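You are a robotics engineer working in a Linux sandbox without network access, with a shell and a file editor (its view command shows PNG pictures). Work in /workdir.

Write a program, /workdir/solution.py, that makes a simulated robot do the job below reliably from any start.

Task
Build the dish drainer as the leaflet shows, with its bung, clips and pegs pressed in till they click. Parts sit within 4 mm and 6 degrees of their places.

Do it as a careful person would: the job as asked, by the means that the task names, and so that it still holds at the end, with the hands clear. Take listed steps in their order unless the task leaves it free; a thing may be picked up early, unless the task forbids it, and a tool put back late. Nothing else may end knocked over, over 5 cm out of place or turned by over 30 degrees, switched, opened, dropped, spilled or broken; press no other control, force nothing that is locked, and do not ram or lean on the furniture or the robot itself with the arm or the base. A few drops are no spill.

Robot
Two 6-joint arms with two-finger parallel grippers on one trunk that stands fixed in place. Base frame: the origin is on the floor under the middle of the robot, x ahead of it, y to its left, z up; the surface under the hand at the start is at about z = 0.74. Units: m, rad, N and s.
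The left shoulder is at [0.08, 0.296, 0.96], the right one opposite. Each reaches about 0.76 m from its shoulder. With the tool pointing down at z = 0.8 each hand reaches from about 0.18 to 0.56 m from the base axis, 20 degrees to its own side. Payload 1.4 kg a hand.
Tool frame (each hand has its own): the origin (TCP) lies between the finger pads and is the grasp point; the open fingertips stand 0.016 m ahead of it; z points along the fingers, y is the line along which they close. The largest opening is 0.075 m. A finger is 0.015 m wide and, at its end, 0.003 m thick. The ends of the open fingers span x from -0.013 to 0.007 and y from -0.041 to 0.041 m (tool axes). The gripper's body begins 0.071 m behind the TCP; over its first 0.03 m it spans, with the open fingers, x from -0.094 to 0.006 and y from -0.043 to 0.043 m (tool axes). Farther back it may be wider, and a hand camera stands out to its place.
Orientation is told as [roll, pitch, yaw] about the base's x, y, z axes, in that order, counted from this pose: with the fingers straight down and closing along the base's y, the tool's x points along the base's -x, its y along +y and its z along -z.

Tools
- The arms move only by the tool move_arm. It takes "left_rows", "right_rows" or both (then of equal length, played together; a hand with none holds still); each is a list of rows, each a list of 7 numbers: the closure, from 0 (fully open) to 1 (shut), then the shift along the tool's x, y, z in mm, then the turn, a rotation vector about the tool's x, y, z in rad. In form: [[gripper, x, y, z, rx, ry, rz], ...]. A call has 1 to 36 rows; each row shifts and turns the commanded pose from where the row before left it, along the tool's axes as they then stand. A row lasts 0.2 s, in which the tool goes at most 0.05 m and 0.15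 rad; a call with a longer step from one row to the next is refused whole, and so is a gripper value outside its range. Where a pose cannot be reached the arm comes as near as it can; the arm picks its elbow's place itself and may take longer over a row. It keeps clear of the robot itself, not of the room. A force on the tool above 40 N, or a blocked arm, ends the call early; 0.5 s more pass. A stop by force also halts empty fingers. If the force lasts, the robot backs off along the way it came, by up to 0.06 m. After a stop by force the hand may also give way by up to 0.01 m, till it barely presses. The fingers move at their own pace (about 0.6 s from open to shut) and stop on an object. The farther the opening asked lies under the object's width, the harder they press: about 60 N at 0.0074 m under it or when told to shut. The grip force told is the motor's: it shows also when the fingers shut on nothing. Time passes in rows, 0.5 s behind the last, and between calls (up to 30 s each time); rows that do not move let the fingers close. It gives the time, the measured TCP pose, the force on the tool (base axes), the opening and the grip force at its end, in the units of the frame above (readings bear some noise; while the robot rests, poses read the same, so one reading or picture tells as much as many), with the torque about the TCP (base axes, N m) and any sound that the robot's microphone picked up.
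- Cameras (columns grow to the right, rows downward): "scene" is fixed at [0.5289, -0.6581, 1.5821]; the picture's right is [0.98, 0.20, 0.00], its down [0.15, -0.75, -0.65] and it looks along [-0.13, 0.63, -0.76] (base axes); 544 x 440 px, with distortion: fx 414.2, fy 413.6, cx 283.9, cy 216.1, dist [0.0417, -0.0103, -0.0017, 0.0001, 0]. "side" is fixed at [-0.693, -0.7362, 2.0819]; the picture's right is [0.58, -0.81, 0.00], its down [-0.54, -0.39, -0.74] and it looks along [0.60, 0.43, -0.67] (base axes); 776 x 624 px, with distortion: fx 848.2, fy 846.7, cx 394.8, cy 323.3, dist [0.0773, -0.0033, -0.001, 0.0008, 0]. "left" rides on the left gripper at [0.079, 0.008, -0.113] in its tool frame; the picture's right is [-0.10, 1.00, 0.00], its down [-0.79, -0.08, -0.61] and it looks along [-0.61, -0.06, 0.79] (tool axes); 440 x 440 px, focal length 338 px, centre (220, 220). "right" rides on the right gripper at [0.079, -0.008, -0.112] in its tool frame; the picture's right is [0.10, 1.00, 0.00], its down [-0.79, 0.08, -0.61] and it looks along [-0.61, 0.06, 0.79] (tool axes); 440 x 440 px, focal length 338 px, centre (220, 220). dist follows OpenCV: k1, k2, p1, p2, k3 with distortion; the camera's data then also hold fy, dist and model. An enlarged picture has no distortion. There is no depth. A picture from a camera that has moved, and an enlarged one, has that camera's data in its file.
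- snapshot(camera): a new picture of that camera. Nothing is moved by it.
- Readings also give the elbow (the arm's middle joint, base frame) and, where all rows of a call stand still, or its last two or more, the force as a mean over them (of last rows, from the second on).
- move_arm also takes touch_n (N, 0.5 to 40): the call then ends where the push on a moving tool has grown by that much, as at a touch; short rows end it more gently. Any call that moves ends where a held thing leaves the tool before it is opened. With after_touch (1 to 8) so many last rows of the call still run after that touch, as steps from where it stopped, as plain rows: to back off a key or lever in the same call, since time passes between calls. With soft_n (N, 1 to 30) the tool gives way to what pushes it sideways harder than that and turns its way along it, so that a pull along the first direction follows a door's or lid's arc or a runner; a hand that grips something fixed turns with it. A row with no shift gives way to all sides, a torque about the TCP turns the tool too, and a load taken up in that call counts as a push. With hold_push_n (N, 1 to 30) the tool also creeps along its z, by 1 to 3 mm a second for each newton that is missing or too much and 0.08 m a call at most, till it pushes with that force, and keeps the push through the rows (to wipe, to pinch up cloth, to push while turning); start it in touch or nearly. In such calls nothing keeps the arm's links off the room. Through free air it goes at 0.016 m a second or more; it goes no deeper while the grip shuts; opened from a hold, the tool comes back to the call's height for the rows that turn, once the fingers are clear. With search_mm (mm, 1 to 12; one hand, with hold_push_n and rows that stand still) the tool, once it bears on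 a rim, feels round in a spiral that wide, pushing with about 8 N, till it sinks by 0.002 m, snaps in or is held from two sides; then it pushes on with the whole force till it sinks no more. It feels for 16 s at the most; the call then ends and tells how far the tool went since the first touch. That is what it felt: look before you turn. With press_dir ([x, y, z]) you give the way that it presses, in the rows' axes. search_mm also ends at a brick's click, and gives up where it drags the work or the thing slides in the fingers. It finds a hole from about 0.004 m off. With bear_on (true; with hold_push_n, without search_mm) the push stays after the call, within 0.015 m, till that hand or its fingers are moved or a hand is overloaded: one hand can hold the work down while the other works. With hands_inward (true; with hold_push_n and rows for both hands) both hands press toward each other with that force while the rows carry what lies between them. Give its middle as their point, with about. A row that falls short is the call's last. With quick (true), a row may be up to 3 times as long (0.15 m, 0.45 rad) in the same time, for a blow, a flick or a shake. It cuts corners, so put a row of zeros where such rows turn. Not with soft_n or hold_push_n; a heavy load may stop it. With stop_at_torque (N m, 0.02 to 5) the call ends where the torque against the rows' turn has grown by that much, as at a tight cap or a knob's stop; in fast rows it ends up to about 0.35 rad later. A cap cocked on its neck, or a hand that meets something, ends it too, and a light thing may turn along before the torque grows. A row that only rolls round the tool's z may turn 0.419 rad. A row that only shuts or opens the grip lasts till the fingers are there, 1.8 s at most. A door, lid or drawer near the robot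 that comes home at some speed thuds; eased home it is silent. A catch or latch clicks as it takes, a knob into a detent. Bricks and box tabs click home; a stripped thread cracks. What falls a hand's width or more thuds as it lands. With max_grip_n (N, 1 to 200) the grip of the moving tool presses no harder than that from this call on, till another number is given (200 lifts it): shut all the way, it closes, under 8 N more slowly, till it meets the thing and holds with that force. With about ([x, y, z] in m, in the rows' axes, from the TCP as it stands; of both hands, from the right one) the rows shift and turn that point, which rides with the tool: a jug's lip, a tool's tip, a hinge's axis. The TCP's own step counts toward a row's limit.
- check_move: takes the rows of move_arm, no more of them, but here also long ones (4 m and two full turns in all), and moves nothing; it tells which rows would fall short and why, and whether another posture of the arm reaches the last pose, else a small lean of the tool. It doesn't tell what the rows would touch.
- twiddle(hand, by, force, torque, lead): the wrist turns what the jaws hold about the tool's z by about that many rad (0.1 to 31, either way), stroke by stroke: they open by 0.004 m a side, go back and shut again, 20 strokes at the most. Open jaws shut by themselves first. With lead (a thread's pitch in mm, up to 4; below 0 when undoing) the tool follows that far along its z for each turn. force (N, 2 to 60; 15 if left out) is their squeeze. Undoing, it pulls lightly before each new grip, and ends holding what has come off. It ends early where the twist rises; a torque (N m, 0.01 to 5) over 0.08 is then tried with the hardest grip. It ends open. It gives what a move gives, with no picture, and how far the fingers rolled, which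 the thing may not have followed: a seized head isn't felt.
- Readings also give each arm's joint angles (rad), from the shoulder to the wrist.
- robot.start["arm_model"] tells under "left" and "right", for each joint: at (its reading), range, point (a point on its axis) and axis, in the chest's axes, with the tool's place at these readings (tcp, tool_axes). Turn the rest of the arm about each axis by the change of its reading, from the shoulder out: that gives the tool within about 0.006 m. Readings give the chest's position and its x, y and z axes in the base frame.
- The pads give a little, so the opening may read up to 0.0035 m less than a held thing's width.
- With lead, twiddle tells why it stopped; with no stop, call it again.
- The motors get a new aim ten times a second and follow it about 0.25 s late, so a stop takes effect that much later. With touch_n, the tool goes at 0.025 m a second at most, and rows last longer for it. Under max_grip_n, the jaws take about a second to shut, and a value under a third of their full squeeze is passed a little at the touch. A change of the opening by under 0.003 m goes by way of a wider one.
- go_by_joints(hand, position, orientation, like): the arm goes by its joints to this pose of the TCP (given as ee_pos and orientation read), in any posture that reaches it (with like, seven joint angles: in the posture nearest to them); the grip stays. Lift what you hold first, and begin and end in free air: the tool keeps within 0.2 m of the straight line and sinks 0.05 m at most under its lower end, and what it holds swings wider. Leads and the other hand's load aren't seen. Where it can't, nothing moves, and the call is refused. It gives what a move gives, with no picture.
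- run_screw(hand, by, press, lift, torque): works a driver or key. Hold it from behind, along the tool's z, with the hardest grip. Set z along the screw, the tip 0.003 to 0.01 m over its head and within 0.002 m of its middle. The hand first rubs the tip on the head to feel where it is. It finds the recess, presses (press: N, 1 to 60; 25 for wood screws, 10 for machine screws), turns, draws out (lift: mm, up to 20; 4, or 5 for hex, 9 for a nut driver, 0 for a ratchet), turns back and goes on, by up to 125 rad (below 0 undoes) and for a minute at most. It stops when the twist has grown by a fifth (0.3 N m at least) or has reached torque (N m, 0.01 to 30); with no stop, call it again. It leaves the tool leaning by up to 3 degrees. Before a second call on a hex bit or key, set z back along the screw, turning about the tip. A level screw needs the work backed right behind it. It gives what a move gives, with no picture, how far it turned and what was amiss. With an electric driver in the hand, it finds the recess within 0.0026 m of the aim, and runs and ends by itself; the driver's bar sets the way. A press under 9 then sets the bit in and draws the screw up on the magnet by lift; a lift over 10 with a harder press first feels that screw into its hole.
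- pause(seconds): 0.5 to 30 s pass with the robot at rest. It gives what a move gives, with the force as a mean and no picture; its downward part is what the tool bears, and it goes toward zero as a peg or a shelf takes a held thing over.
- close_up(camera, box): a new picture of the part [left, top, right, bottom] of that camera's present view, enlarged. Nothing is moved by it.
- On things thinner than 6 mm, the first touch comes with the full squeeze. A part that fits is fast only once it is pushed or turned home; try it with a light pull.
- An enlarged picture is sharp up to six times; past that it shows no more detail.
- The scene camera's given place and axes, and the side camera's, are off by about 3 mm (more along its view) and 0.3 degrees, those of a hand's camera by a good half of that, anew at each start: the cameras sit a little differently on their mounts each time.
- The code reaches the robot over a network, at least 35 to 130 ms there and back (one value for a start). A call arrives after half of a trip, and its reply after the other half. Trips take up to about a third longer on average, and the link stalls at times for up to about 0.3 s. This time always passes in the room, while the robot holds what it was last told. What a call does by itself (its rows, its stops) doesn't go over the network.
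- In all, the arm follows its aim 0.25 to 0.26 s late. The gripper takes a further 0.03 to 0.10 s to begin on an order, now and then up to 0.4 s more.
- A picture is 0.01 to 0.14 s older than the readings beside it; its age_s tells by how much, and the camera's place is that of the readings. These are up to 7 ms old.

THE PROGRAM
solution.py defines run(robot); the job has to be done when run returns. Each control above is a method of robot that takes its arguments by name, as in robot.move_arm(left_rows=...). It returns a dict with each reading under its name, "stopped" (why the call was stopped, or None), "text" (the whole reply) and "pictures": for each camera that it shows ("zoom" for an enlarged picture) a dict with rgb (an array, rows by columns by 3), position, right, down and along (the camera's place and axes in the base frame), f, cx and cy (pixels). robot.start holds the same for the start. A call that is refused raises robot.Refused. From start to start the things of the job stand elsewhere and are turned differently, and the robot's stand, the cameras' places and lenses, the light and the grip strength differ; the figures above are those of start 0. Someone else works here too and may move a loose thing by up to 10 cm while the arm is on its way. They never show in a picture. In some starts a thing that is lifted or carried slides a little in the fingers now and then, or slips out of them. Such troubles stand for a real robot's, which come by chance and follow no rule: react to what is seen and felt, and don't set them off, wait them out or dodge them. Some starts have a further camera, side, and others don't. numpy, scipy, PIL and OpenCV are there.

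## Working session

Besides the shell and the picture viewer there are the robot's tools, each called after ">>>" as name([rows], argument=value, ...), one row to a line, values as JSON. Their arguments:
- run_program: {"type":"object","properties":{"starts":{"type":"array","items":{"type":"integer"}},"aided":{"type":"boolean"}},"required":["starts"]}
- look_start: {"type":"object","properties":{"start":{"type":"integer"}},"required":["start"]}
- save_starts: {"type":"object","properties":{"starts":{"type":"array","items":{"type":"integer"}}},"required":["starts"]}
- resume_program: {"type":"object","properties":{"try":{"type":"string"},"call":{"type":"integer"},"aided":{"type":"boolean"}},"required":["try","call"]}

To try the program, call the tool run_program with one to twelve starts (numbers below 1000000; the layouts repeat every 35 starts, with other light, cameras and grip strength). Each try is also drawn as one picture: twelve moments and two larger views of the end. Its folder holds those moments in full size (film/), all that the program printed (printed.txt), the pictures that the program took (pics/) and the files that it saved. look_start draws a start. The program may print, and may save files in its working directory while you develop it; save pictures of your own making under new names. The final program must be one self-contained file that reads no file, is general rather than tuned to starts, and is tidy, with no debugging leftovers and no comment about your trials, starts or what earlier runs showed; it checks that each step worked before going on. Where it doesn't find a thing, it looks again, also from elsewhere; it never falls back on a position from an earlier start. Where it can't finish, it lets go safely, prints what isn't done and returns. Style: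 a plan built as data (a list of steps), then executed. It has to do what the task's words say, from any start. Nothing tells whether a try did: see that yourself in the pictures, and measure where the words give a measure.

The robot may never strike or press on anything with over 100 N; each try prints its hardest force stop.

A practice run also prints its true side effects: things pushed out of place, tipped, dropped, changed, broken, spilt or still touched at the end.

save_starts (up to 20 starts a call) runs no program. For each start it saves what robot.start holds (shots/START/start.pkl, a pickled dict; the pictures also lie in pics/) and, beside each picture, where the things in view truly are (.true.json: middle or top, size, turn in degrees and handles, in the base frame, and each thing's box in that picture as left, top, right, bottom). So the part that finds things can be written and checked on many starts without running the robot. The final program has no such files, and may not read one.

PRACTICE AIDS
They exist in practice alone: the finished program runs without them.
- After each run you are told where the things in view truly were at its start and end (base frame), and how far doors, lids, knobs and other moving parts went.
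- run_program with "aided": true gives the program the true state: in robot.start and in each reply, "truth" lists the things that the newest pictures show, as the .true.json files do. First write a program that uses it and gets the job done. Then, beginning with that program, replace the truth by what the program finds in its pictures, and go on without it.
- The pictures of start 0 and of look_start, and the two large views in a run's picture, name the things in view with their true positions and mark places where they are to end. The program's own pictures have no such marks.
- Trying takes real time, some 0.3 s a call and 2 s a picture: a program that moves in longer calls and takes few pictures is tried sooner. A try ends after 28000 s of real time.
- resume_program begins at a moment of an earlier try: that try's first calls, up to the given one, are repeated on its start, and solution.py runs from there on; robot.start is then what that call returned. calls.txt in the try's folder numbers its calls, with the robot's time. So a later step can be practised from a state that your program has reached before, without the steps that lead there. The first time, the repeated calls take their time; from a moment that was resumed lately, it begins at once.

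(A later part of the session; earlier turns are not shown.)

View /workdir/pics/m.png

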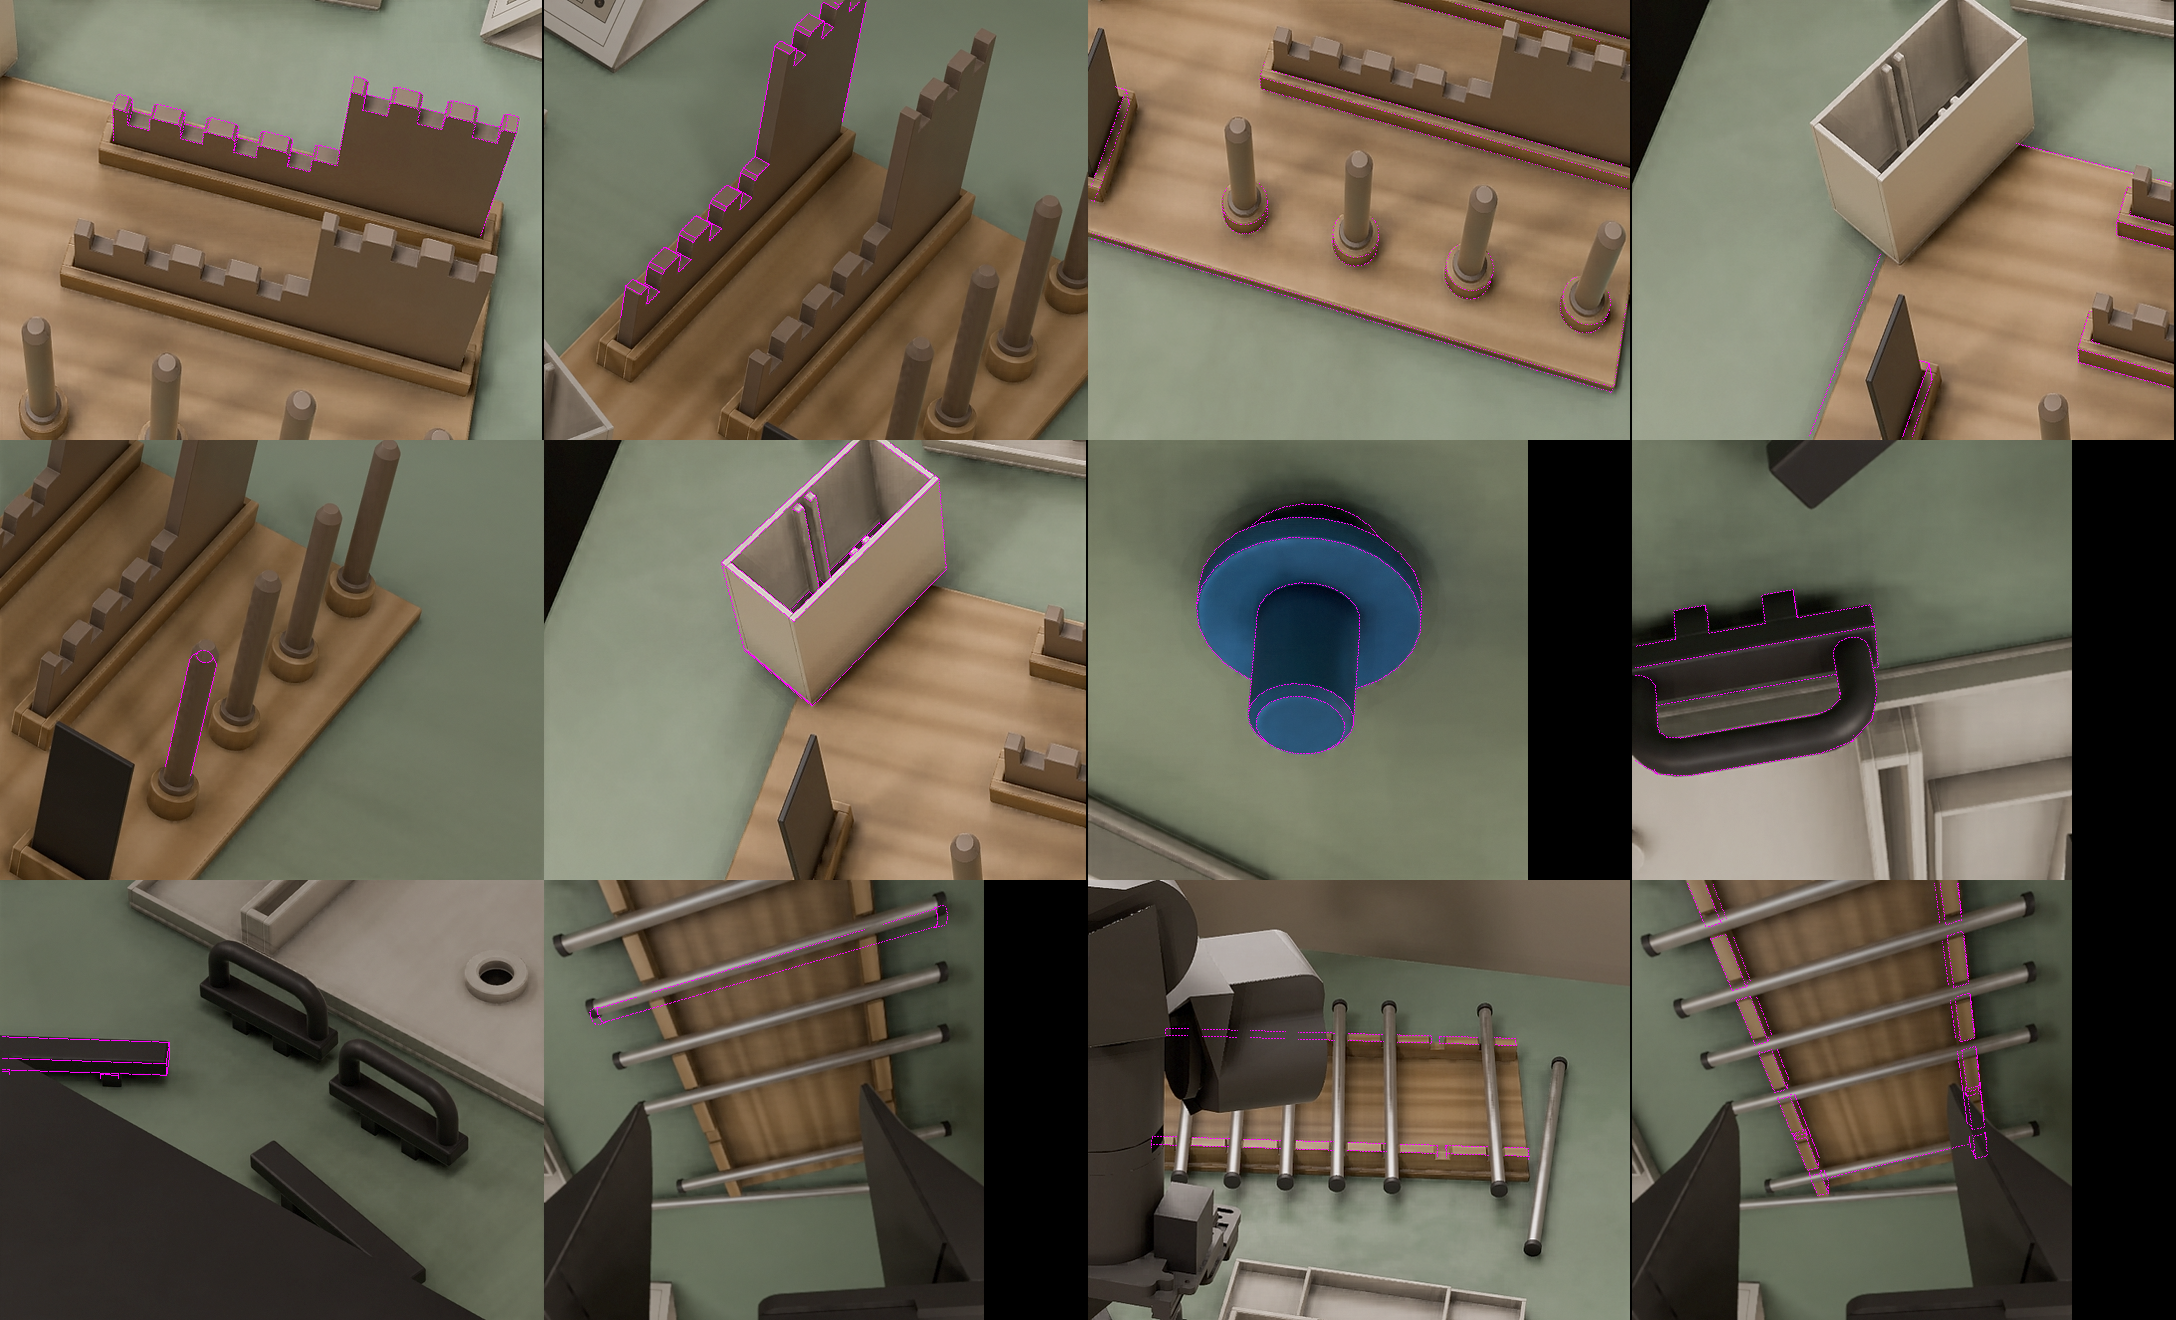

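```bash
cd /workdir && ls -la . src dev runs shots | head -100 && cat src/a_math.py
```

```text
.:
total 36
drwxr-xr-x  8 agent agent 4096 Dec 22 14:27 .
drwxr-xr-x 22 root  root  4096 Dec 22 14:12 ..
drwxr-xr-x  3 agent agent 4096 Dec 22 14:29 dev
drwxr-xr-x  2 agent agent 4096 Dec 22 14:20 pics
drwxr-xr-x  8 agent agent 4096 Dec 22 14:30 runs
drwxr-xr-x 14 agent agent 4096 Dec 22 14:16 shots
-rw-r--r--  1 agent agent 1779 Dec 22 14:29 solution.py
drwxr-xr-x  2 agent agent 4096 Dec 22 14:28 src
drwxr-xr-x  3 agent agent 4096 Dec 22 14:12 start0

dev:
total 44
drwxr-xr-x 3 agent agent 4096 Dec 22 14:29 .
drwxr-xr-x 8 agent agent 4096 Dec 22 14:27 ..
drwxr-xr-x 2 agent agent 4096 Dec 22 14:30 __pycache__
-rw-r--r-- 1 agent agent 4823 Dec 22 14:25 base.py
-rw-r--r-- 1 agent agent 3905 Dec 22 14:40 darm.py
-rw-r--r-- 1 agent agent  237 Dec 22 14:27 lib.py
-rw-r--r-- 1 agent agent 9217 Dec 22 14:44 models.py
-rw-r--r-- 1 agent agent  668 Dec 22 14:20 mont.py

runs:
total 32
drwxr-xr-x 8 agent agent 4096 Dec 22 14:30 .
drwxr-xr-x 8 agent agent 4096 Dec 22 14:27 ..
drwxr-xr-x 4 agent agent 4096 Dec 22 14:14 001_start0
drwxr-xr-x 4 agent agent 4096 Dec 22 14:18 003_start0
drwxr-xr-x 4 agent agent 4096 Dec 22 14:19 004_start0
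drwxr-xr-x 4 agent agent 4096 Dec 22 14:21 005_start0
drwxr-xr-x 4 agent agent 4096 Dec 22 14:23 006_start0
drwxr-xr-x 4 agent agent 4096 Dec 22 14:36 007_start0

shots:
total 56
drwxr-xr-x 14 agent agent 4096 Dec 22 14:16 .
drwxr-xr-x  8 agent agent 4096 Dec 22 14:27 ..
drwxr-xr-x  3 agent agent 4096 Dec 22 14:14 0
drwxr-xr-x  3 agent agent 4096 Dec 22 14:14 1
drwxr-xr-x  3 agent agent 4096 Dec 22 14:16 10
drwxr-xr-x  3 agent agent 4096 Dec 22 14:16 11
drwxr-xr-x  3 agent agent 4096 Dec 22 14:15 2
drwxr-xr-x  3 agent agent 4096 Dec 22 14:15 3
drwxr-xr-x  3 agent agent 4096 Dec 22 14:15 4
drwxr-xr-x  3 agent agent 4096 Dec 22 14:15 5
drwxr-xr-x  3 agent agent 4096 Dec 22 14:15 6
drwxr-xr-x  3 agent agent 4096 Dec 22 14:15 7
drwxr-xr-x  3 agent agent 4096 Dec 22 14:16 8
drwxr-xr-x  3 agent agent 4096 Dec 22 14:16 9

src:
total 36
drwxr-xr-x 2 agent agent  4096 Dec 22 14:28 .
drwxr-xr-x 8 agent agent  4096 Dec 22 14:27 ..
-rw-r--r-- 1 agent agent  6390 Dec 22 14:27 a_math.py
-rw-r--r-- 1 agent agent  3938 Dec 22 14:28 b_geom.py
-rw-r--r-- 1 agent agent 12410 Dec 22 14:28 d_vision.py
import itertools

import cv2
import numpy as np
from scipy.spatial import ConvexHull
from scipy.spatial.transform import Rotation

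MM = 1e-3
DEG = np.pi / 180
X, Y, Z = np.eye(3)
HANDS = ("left", "right")
FINGERS_DOWN = np.diag([-1.0, 1.0, -1.0])


# ---------------------------------------------------------------- poses

def unit(v):
    return v / np.maximum(np.linalg.norm(v, axis=-1, keepdims=True), 1e-12)


def rot(vector):
    return Rotation.from_rotvec(vector).as_matrix()


def rotvec(matrix):
    return Rotation.from_matrix(matrix).as_rotvec()


def pose(place=(0, 0, 0), turn=np.eye(3)):
    """A 4 x 4 pose, or a stack of them."""
    place, turn = np.asarray(place, float), np.asarray(turn, float)
    out = np.zeros(np.broadcast_shapes(place.shape[:-1], turn.shape[:-2]) + (4, 4))
    out[..., :3, :3], out[..., :3, 3], out[..., 3, 3] = turn, place, 1
    return out


def at_mm(x, y, z):
    return pose(np.array([x, y, z]) * MM)


def inverse(p):
    back = np.swapaxes(p[..., :3, :3], -1, -2)
    return pose(-(back @ p[..., :3, 3:])[..., 0], back)


def apply(p, points):
    return points @ np.swapaxes(p[..., :3, :3], -1, -2) + p[..., None, :3, 3]


def shifted(p, step):
    return pose(p[..., :3, 3] + step, p[..., :3, :3])


def nudged(p, twist):
    """The pose after a small shift and turn given in its own axes."""
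    return p @ pose(twist[:3], rot(twist[3:]))


def difference(a, b):
    """The twist in a's axes that takes a to b."""
    d = inverse(a) @ b
    return np.r_[d[:3, 3], rotvec(d[:3, :3])]


def blend(a, b, share):
    return nudged(a, difference(a, b) * share)


def carry_twist(p):
    """Maps a twist in the axes of pose p to one in the axes of p's parent."""
    out = np.zeros((6, 6))
    out[:3, :3] = out[3:, 3:] = p[:3, :3]
    out[:3, 3:] = np.cross(p[:3, 3], p[:3, :3].T).T
    return out


def spread(shift_mm, turn_deg):
    """A twist covariance from standard deviations."""
    return np.diag(np.r_[np.ones(3) * shift_mm * MM, np.ones(3) * turn_deg * DEG] ** 2)


def heading(p):
    return np.arctan2(p[1, 0], p[0, 0])


# ---------------------------------------------------------------- arm kinematics

class Kinematics:
    """Six joints: a swivel, three parallel pitch joints, a wrist swing and a roll."""

    JOINTS = [0, 1, 3, 4, 5, 6]

    def __init__(self, model, chest):
        self.zero = np.array(model["at"])[self.JOINTS]
        self.limits = np.array(model["range"])[self.JOINTS]
        self.points = apply(chest, np.array(model["point"])[self.JOINTS])
        self.axes = unit(np.array(model["axis"])[self.JOINTS] @ chest[:3, :3].T)
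        self.tool = chest @ pose(model["tcp"], rot(rotvec(np.array(model["tool_axes"]).T)))
        self.base = self.points[0]
        self.signs = np.sign([self.axes[0] @ Z, self.axes[4] @ np.cross(self.tool[:3, 2], self.axes[1]),
                              self.axes[5] @ self.tool[:3, 2]])
        self.wrist = self.points[5] + self.axes[5] * ((self.points[4] - self.points[5]) @ self.axes[5])
        self.wrist_in_tool = apply(inverse(self.tool), self.wrist[None])[0]
        radial = np.cross(self.axes[1], Z)
        self.flat = [(p - self.base) @ (radial + 1j * Z) for p in (*self.points[1:4], self.wrist)]
        self.angles0 = self._angles(self.tool)[0]

    def _angles(self, tool):
        """Swivel, summed pitch, swing and roll of tool poses, and the wrist in the arm's plane."""
        wrist = tool[..., :3, :3] @ self.wrist_in_tool + tool[..., :3, 3] - self.base
        radial = unit(wrist * [1, 1, 0])
        across = np.cross(Z, radial)
        along, tool_x, tool_y = tool[..., :3, 2], tool[..., :3, 0], tool[..., :3, 1]
        swing_axis = unit(np.cross(along, across))

        def dot(a, b):
            return (a * b).sum(-1)

        angles = np.stack([np.arctan2(radial[..., 1], radial[..., 0]),
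                           np.arctan2(-swing_axis[..., 2], dot(swing_axis, radial)),
                           np.arcsin(np.clip(dot(along, across), -1, 1)),
                           np.arctan2(dot(swing_axis, tool_y), -dot(swing_axis, tool_x))], -1)
        return angles, dot(wrist, radial) + 1j * wrist[..., 2]

    def solve(self, tool):
        """Joint angles for tool poses, and how far (rad) they stay from their limits; negative if unreachable."""
        angles, wrist = self._angles(tool)
        swivel, pitch, swing, roll = np.moveaxis(angles - self.angles0, -1, 0)
        shoulder, elbow, knuckle, wrist0 = self.flat
        reach = wrist - (wrist0 - knuckle) * np.exp(-1j * pitch) - shoulder
        upper, fore = elbow - shoulder, knuckle - elbow
        cosine = (abs(reach) ** 2 - abs(upper) ** 2 - abs(fore) ** 2) / (2 * abs(upper) * abs(fore))
        bend = np.arccos(np.clip(cosine, -1, 1))
        second = bend + np.angle(fore / upper)
        first = -np.angle(reach / (upper + fore * np.exp(-1j * second)))
        q = self.zero + np.stack([self.signs[0] * swivel, first, second, pitch - first - second,
                                  self.signs[1] * swing, self.signs[2] * roll], -1)
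        room = np.minimum(q - self.limits[:, 0], self.limits[:, 1] - q).min(-1)
        return q, np.where(abs(cosine) < 1, np.minimum(room, bend - 0.3), -1.0)

    def links(self, q):
        """How each link has moved from the model's own posture."""
        q, out = np.asarray(q, float), []
        for i in range(6):
            turn = rot((q[..., i] - self.zero[i])[..., None] * self.axes[i])
            step = pose(self.points[i] - turn @ self.points[i], turn)
            out.append(out[-1] @ step if out else step)
        return out

    def forward(self, q):
        return self.links(q)[-1] @ self.tool

    def skeleton(self, q):
        """Shoulder, elbow, last pitch joint and wrist."""
        links = self.links(q)
        spots = zip(links[1:5], (*self.points[1:4], self.wrist))
        return np.stack([link[..., :3, :3] @ p + link[..., :3, 3] for link, p in spots], -2)

    def jacobian(self, q):
        """Twist in tool axes for each joint."""
        links = self.links(q)
        back = inverse(links[-1] @ self.tool)
        columns = []
        for link, point, axis in zip(links, self.points, self.axes):
            seen = back @ link
            turned = seen[:3, :3] @ axis
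            columns.append(np.r_[np.cross(apply(seen, point[None])[0], turned), turned])
        return np.array(columns).T
```

```bash
cd /workdir && cat src/b_geom.py src/d_vision.py
```

```text
# ---------------------------------------------------------------- shapes

COLOURS = {
    "table": (105, 128, 98), "plastic": (190, 180, 168), "hole": (75, 70, 65), "brown": (112, 88, 68),
    "wood": (165, 120, 75), "black": (42, 39, 38), "steel": (85, 82, 78), "blue": (25, 75, 135),
    "robot": (38, 35, 33), "paper": (200, 192, 182),
}


class Solid:
    """A convex piece, from its corners in mm."""

    def __init__(self, corners, colour):
        self.corners = np.array(corners, float) * MM
        self.colour = np.array(COLOURS[colour], float)
        hull = ConvexHull(self.corners)
        self.planes = hull.equations[np.unique(hull.equations.round(5) + 0.0, axis=0, return_index=True)[1]]
        self.low, self.high = self.corners.min(0), self.corners.max(0)
        normals = hull.equations[:, :3]
        self.edges = [(np.delete(hull.simplices[i], k), normals[i], normals[j])
                      for i, row in enumerate(hull.neighbors) for k, j in enumerate(row)
                      if i < j and normals[i] @ normals[j] < 0.9999]


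class Shape:
    """A rigid thing made of convex pieces."""

    def __init__(self, solids):
        self.solids = solids
        self.corners = np.vstack([s.corners for s in solids])
        firsts = np.cumsum([0] + [len(s.corners) for s in solids])
        self.ends = np.array([e[0] + first for s, first in zip(solids, firsts) for e in s.edges])
        self.faces = np.array([e[1:] for s in solids for e in s.edges])
        self.sharp = (self.faces[:, 0] * self.faces[:, 1]).sum(1) < 0.8
        self.low, self.high = self.corners.min(0), self.corners.max(0)
        self.middle = (self.low + self.high) / 2
        self.frame = np.array(list(itertools.product(*zip(self.low, self.high))))

    def skin(self, step):
        """Points about `step` apart along all edges."""
        a, b = self.corners[self.ends[:, 0]], self.corners[self.ends[:, 1]]
        counts = np.ceil(np.linalg.norm(b - a, axis=1) / step * 2).astype(int) + 1
        points = np.vstack([np.linspace(p, q, n) for p, q, n in zip(a, b, counts)])
        return points[np.unique(np.floor(points / step), axis=0, return_index=True)[1]]

    def distance(self, points, within):
        """How far points (in its own axes) are from it, a little underrated and capped."""
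        out = np.full(len(points), within)
        near = np.flatnonzero(((points > self.low - within) & (points < self.high + within)).all(1))
        for s in self.solids if len(near) else ():
            inside = near[((points[near] > s.low - within) & (points[near] < s.high + within)).all(1)]
            gaps = (points[inside] @ s.planes[:, :3].T + s.planes[:, 3]).max(1)
            out[inside] = np.minimum(out[inside], gaps)
        return out


def box(xs, ys, zs, colour):
    return Solid(list(itertools.product(xs, ys, zs)), colour)


def about(middle, size):
    return middle - size / 2, middle + size / 2


def turned(profile, colour, centre=(0, 0, 0), axis=Z, sides=24):
    """A convex body of revolution from (place along the axis, diameter) pairs."""
    u = unit(np.cross(axis, X if abs(axis[0]) < 0.9 else Y))
    angles = np.arange(sides)[:, None] * 2 * np.pi / sides
    ring = np.cos(angles) * u + np.sin(angles) * np.cross(axis, u)
    return Solid(np.vstack([centre + axis * h + (ring * d / 2 if d else 0) for h, d in profile]), colour)


def walls(middle, inner, thick, zs, colour):
    """Four walls round a rectangular opening."""
    (x0, x1), (y0, y1) = about(middle[0], inner[0]), about(middle[1], inner[1])
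    return [box((x0 - thick, x1 + thick), ys, zs, colour) for ys in ((y0 - thick, y0), (y1, y1 + thick))] + \
           [box(xs, (y0, y1), zs, colour) for xs in ((x0 - thick, x0), (x1, x1 + thick))]


def socket(x, y, zs, outer, inner, colour):
    return [turned([(zs[0], outer), (zs[1], outer)], colour, (x, y, 0)),
            turned([(zs[0], 0), (zs[1] + 0.02, inner)], "hole", (x, y, 0))]


# ---------------------------------------------------------------- seeing known shapes in a picture

class View:
    """A picture without distortion, and the pinhole camera that took it."""

    def __init__(self, image, f, centre, place):
        self.image, self.f, self.centre, self.place = image, f, np.array(centre, float), place
        self.size = np.array(image.shape[1::-1])

    @classmethod
    def of(cls, picture):
        image, f, centre = picture["rgb"].astype(np.float32), picture["f"], (picture["cx"], picture["cy"])
        if "dist" in picture:
            lens = np.array([[f, 0, centre[0] - 0.5], [0, picture.get("fy", f), centre[1] - 0.5], [0, 0, 1]])
            plain = lens.copy()
            plain[1, 1] = f
            image = cv2.undistort(image, lens, np.array(picture["dist"], float), None, plain)
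        axes = rot(rotvec(np.c_[picture["right"], picture["down"], picture["along"]]))
        return cls(image, f, centre, pose(picture["position"], axes))

    def shrunk(self, times):
        if times == 1:
            return self
        width, height = self.size // times
        image = cv2.resize(self.image[:height * times, :width * times], (width, height), interpolation=cv2.INTER_AREA)
        return View(image, self.f / times, self.centre / times, self.place)

    def project(self, points):
        """Pixels of points given in the camera's axes."""
        return points[..., :2] / np.maximum(points[..., 2:], 1e-3) * self.f + self.centre

    def rays(self, pixels):
        return np.c_[(pixels - self.centre) / self.f, np.ones(len(pixels))]

    def holds(self, pixels, margin=0):
        return ((pixels > margin) & (pixels < self.size - margin)).all(-1)

    def cast(self, scene, pixels):
        """What pixels would show of a scene of (shape, pose in the camera's axes): index, depth and normal, colour."""
        rays = self.rays(pixels)
        index, depth = np.full(len(rays), -1), np.full(len(rays), 9.0)
        normal, colour = np.zeros((len(rays), 3)), np.full((len(rays), 3), 80.0)

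        def covered(corners, among):
            if corners[:, 2].min() < 0.005:
                return among[:len(among) * (corners[:, 2].max() > 0)]
            spots, mine = self.project(corners), pixels[among]
            return among[((mine >= spots.min(0) - 0.01) & (mine <= spots.max(0) + 0.01)).all(1)]

        for number, (shape, place) in enumerate(scene):
            near = covered(apply(place, shape.frame), np.arange(len(rays)))
            for solid in shape.solids if len(near) else ():
                mine = covered(apply(place, solid.corners), near)
                if not len(mine):
                    continue
                normals = solid.planes[:, :3] @ place[:3, :3].T
                slope = rays[mine] @ normals.T
                meet = (normals @ place[:3, 3] - solid.planes[:, 3]) / np.where(slope == 0, 1e-12, slope)
                entries = np.where(slope < 0, meet, -np.inf)
                enter, leave = entries.max(1), np.where(slope >= 0, meet, np.inf).min(1)
                hit = (enter < leave) & (enter > 0) & (enter < depth[mine])
                mine = mine[hit]
                index[mine], depth[mine], colour[mine] = number, enter[hit], solid.colour
                normal[mine] = normals[entries[hit].argmax(1)]
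        return index, depth, normal, colour

    def sample(self, pixels):
        spots = (pixels - 0.5).astype(np.float32)
        return cv2.remap(self.image, spots[..., 0], spots[..., 1], cv2.INTER_LINEAR, borderMode=cv2.BORDER_REPLICATE)


class Outline:
    """Points along the visible edges of a scene's first shape, and the contrast to be expected across each."""

    def __init__(self, view, scene, most=500):
        shape, place = scene[0]
        corners = apply(place, shape.corners)
        a, b = corners[shape.ends[:, 0]], corners[shape.ends[:, 1]]
        facing = (shape.faces @ place[:3, :3].T * a[:, None]).sum(2) < 0
        drawn = np.flatnonzero(((facing[:, 0] != facing[:, 1]) | (facing.all(1) & shape.sharp))
                               & (np.minimum(a[:, 2], b[:, 2]) > 0.02))
        lengths = np.linalg.norm(view.project(a[drawn]) - view.project(b[drawn]), axis=1)
        marks = np.r_[0, np.cumsum(lengths)]
        along = np.interp(np.arange(0.5, marks[-1], max(1.5, marks[-1] / 30000)), marks, np.arange(len(marks)))
        edge, share = drawn[along.astype(int)], (along % 1)[:, None]
        points = a[edge] + share * (b - a)[edge]
        keep = np.flatnonzero(view.holds(view.project(points), 3))
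        keep = keep[::max(1, len(keep) // (2 * most))]
        edge, share, points = edge[keep], share[keep], points[keep]
        pixels = view.project(points)
        across = unit(view.project(points + 1e-4 * unit(b - a)[edge]) - pixels)[:, ::-1] * [1, -1]

        probes = pixels + np.array([0, -1.2, 1.2, -4, 4])[:, None, None] * across
        index, depth, normal, colour = (v.reshape(5, len(pixels), *v.shape[1:])
                                        for v in view.cast(scene, probes.reshape(-1, 2)))
        nearer = points[:, 2] - depth
        hidden = (nearer[0] > 0.6 * MM) | ((index[1:] != 0) & (nearer[1:] > 4 * MM)).any(0)
        off_plane = ((view.rays(probes[1]) * depth[1, :, None] - view.rays(probes[2]) * depth[2, :, None])
                     * normal[1]).sum(1)
        alike = (colour[1] == colour[2]).all(1)
        smooth = alike & ((normal[1] * normal[2]).sum(1) > 0.8) & (abs(off_plane) < 1.5 * MM)
        shade = 0.62 + 0.38 * np.clip(normal @ view.place[2, :3], -0.3, 1)
        shade *= np.where(nearer < -3 * MM, 0.88, 1)
        lit = colour * shade[..., None]
        contrast = np.linalg.norm(lit[2] - lit[1], axis=1) / (np.linalg.norm(lit[2] + lit[1], axis=1) / 2 + 40)
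        keep = np.flatnonzero(~hidden & ~smooth & (contrast > 0.03))
        keep = keep[np.linspace(0, len(keep) - 1, min(len(keep), most)).astype(int)]

        self.view, self.count = view, len(keep)
        self.edge, self.share, self.points = edge[keep], share[keep], points[keep]
        self.pixels, self.across = pixels[keep], across[keep]
        self.change = unit(lit[2] - lit[1])[keep]
        self.doubt = np.where(alike | (contrast < 0.2), 0.5, 0.12)[keep]
        self.weight = np.clip(contrast[keep] / 0.4, 0.25, 1) * np.where(alike[keep], 0.6, 1)
        self.own = apply(inverse(place), self.points)
        z = self.points[:, 2:]
        self.pull = np.c_[self.across, -(self.across * self.points[:, :2] / z).sum(1)] * view.f / z @ place[:3, :3]
        self.jacobian = np.c_[self.pull, np.cross(self.own, self.pull)]

    def search(self, reach):
        """Look across each point for edges: their strength (0 to 1) and exact offset, for each pixel of offset."""
        offsets = np.arange(-reach - 2, reach + 3)
        line = self.pixels[:, None] + offsets[:, None] * self.across[:, None]
        beside = self.across[:, None, ::-1] * [1, -1]
        profile = sum(self.view.sample(line + k * beside) for k in (-1.5, 0, 1.5)) / 3
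        slope = (profile[:, 2:] - profile[:, :-2]) / 2
        doubt = self.doubt[:, None]
        steep = np.maximum((slope * self.change[:, None]).sum(2), 0) * (1 - doubt)
        steep += np.linalg.norm(slope, axis=2) * doubt
        before, here, after = steep[:, :-2], steep[:, 1:-1], steep[:, 2:]
        peak = (here > before) & (here >= after) & self.view.holds(line[:, 2:-2], 2)
        sharp = np.maximum(here - 1.0, 0) / (np.linalg.norm(profile[:, 2:-2], axis=2) + 50)
        self.strength = np.where(peak, sharp ** 2 / (sharp ** 2 + 0.025 ** 2) * (0.7 + 0.3 * np.tanh(sharp * 6)), 0)
        self.offset = offsets[2:-2] + np.where(peak, (after - before) / np.maximum(4 * here - 2 * (before + after), 1e-6), 0)
        self.reach = reach

    def support(self, blur):
        """For each point and pixel of offset, how well an edge nearby would agree."""
        steps = np.arange(-self.reach, self.reach + 1)
        out = np.zeros_like(self.strength)
        for k in range(-int(2.5 * blur), int(2.5 * blur) + 1):
            gap = np.roll(self.offset, k, 1) - steps
            out = np.maximum(out, np.roll(self.strength, k, 1) * np.exp(-0.5 * (gap / blur) ** 2))
        return np.pad(out * self.weight[:, None] / self.weight.sum(), ((0, 0), (1, 1)))

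    def match(self, moved, blur):
        """Each point's best edge near where it has moved: its offset, and its weight from 0 to 1."""
        agree = self.strength * np.exp(-0.5 * ((self.offset - moved[:, None]) / blur) ** 2)
        best = np.arange(self.count), agree.argmax(1)
        return self.offset[best], agree[best]


class Fit:
    """Where a scene's first shape is in a picture, starting from its expected pose and that pose's covariance."""

    REACH = 12

    def __init__(self, view, scene, covariance):
        self.shape, self.expected = scene[0]
        self.place, self.others = self.expected, scene[1:]
        self.prior = np.linalg.inv(covariance + spread(0.05, 0.03))
        self.random = np.random.default_rng(0)
        self.score, self.count, self.surprise = 0.0, 0, 0.0
        edges = self._outline(view)
        if edges is None:
            return
        blur = np.sqrt(np.percentile((edges.jacobian @ covariance * edges.jacobian).sum(1), 80))
        extent = np.ptp(edges.pixels, axis=0).max()
        times = 1
        while 2.5 * blur > self.REACH * times and extent > 50 * times and times < 8:
            times *= 2
        reach = int(np.clip(3 * blur / times, 6, 2 * self.REACH))
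        open_range = covariance + spread(0.05, 0.03)
        while times >= 1:
            small = view.shrunk(times)
            for coarse in (True, True, False)[0 if reach > 8 else 1:]:
                edges = self._outline(small, 250 if coarse else 500)
                if edges is None:
                    break
                edges.search(reach if coarse else 4)
                self._settle(edges, self._explore(edges, open_range) if coarse else np.zeros(6))
            else:
                loose = edges.jacobian.T @ edges.jacobian / edges.count / 1.5 ** 2
                open_range, reach = np.linalg.inv(self.prior + loose), 8
            times //= 2
        if edges is None:
            self.score, self.count = 0.0, 0
        off = difference(self.expected, self.place)
        self.surprise = np.sqrt(off @ self.prior @ off)

    def _outline(self, view, most=120):
        edges = Outline(view, [(self.shape, self.place)] + self.others, most)
        return edges if edges.count >= 15 else None

    def _explore(self, edges, covariance):
        """Cross-entropy search for the twist that puts most edge points on edges."""
        off = difference(self.expected, self.place)
        mean, best = np.zeros(6), np.zeros(6)
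        covariance = covariance * 1.5
        rows = np.arange(edges.count) * (2 * edges.reach + 3) + edges.reach + 1
        for blur, draws in ((2.5, 1500), (2.0, 700), (1.5, 400), (1.2, 400), (1.0, 300)):
            twists = mean + self.random.standard_normal((draws, 6)) @ np.linalg.cholesky(covariance).T
            twists[0], twists[1] = best, 0
            moved = np.clip(np.rint(twists @ edges.jacobian.T), -edges.reach - 1, edges.reach + 1).astype(int)
            score = edges.support(blur).ravel()[rows + moved].sum(1)
            score -= 0.004 * ((twists + off) @ self.prior * (twists + off)).sum(1)
            elite = twists[np.argsort(-score)[:25]]
            best, mean = elite[0], elite[:8].mean(0)
            covariance = np.cov(elite.T) + 0.08 * covariance
        return best

    def _settle(self, edges, twist):
        """Weighted least squares; neighbouring points err together, so all of them count as a few dozen."""
        off = difference(self.expected, self.place)
        worth = min(40 / edges.weight.sum(), 0.3) / 0.6 ** 2
        for blur in (2.0, 1.5, 1.2, 1.0, 1.0, 1.0):
            offset, agree = edges.match(edges.jacobian @ twist, blur)
            weighted = edges.jacobian.T * agree * edges.weight * worth
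            self.information = weighted @ edges.jacobian
            twist = np.linalg.solve(self.information + self.prior, weighted @ offset - self.prior @ off)
        self.gradient = weighted @ (offset - edges.jacobian @ twist)
        self.place = nudged(self.place, twist)
        self.score, self.count = agree @ edges.weight / edges.weight.sum(), edges.count
        self.centre = edges.own.mean(0)
```

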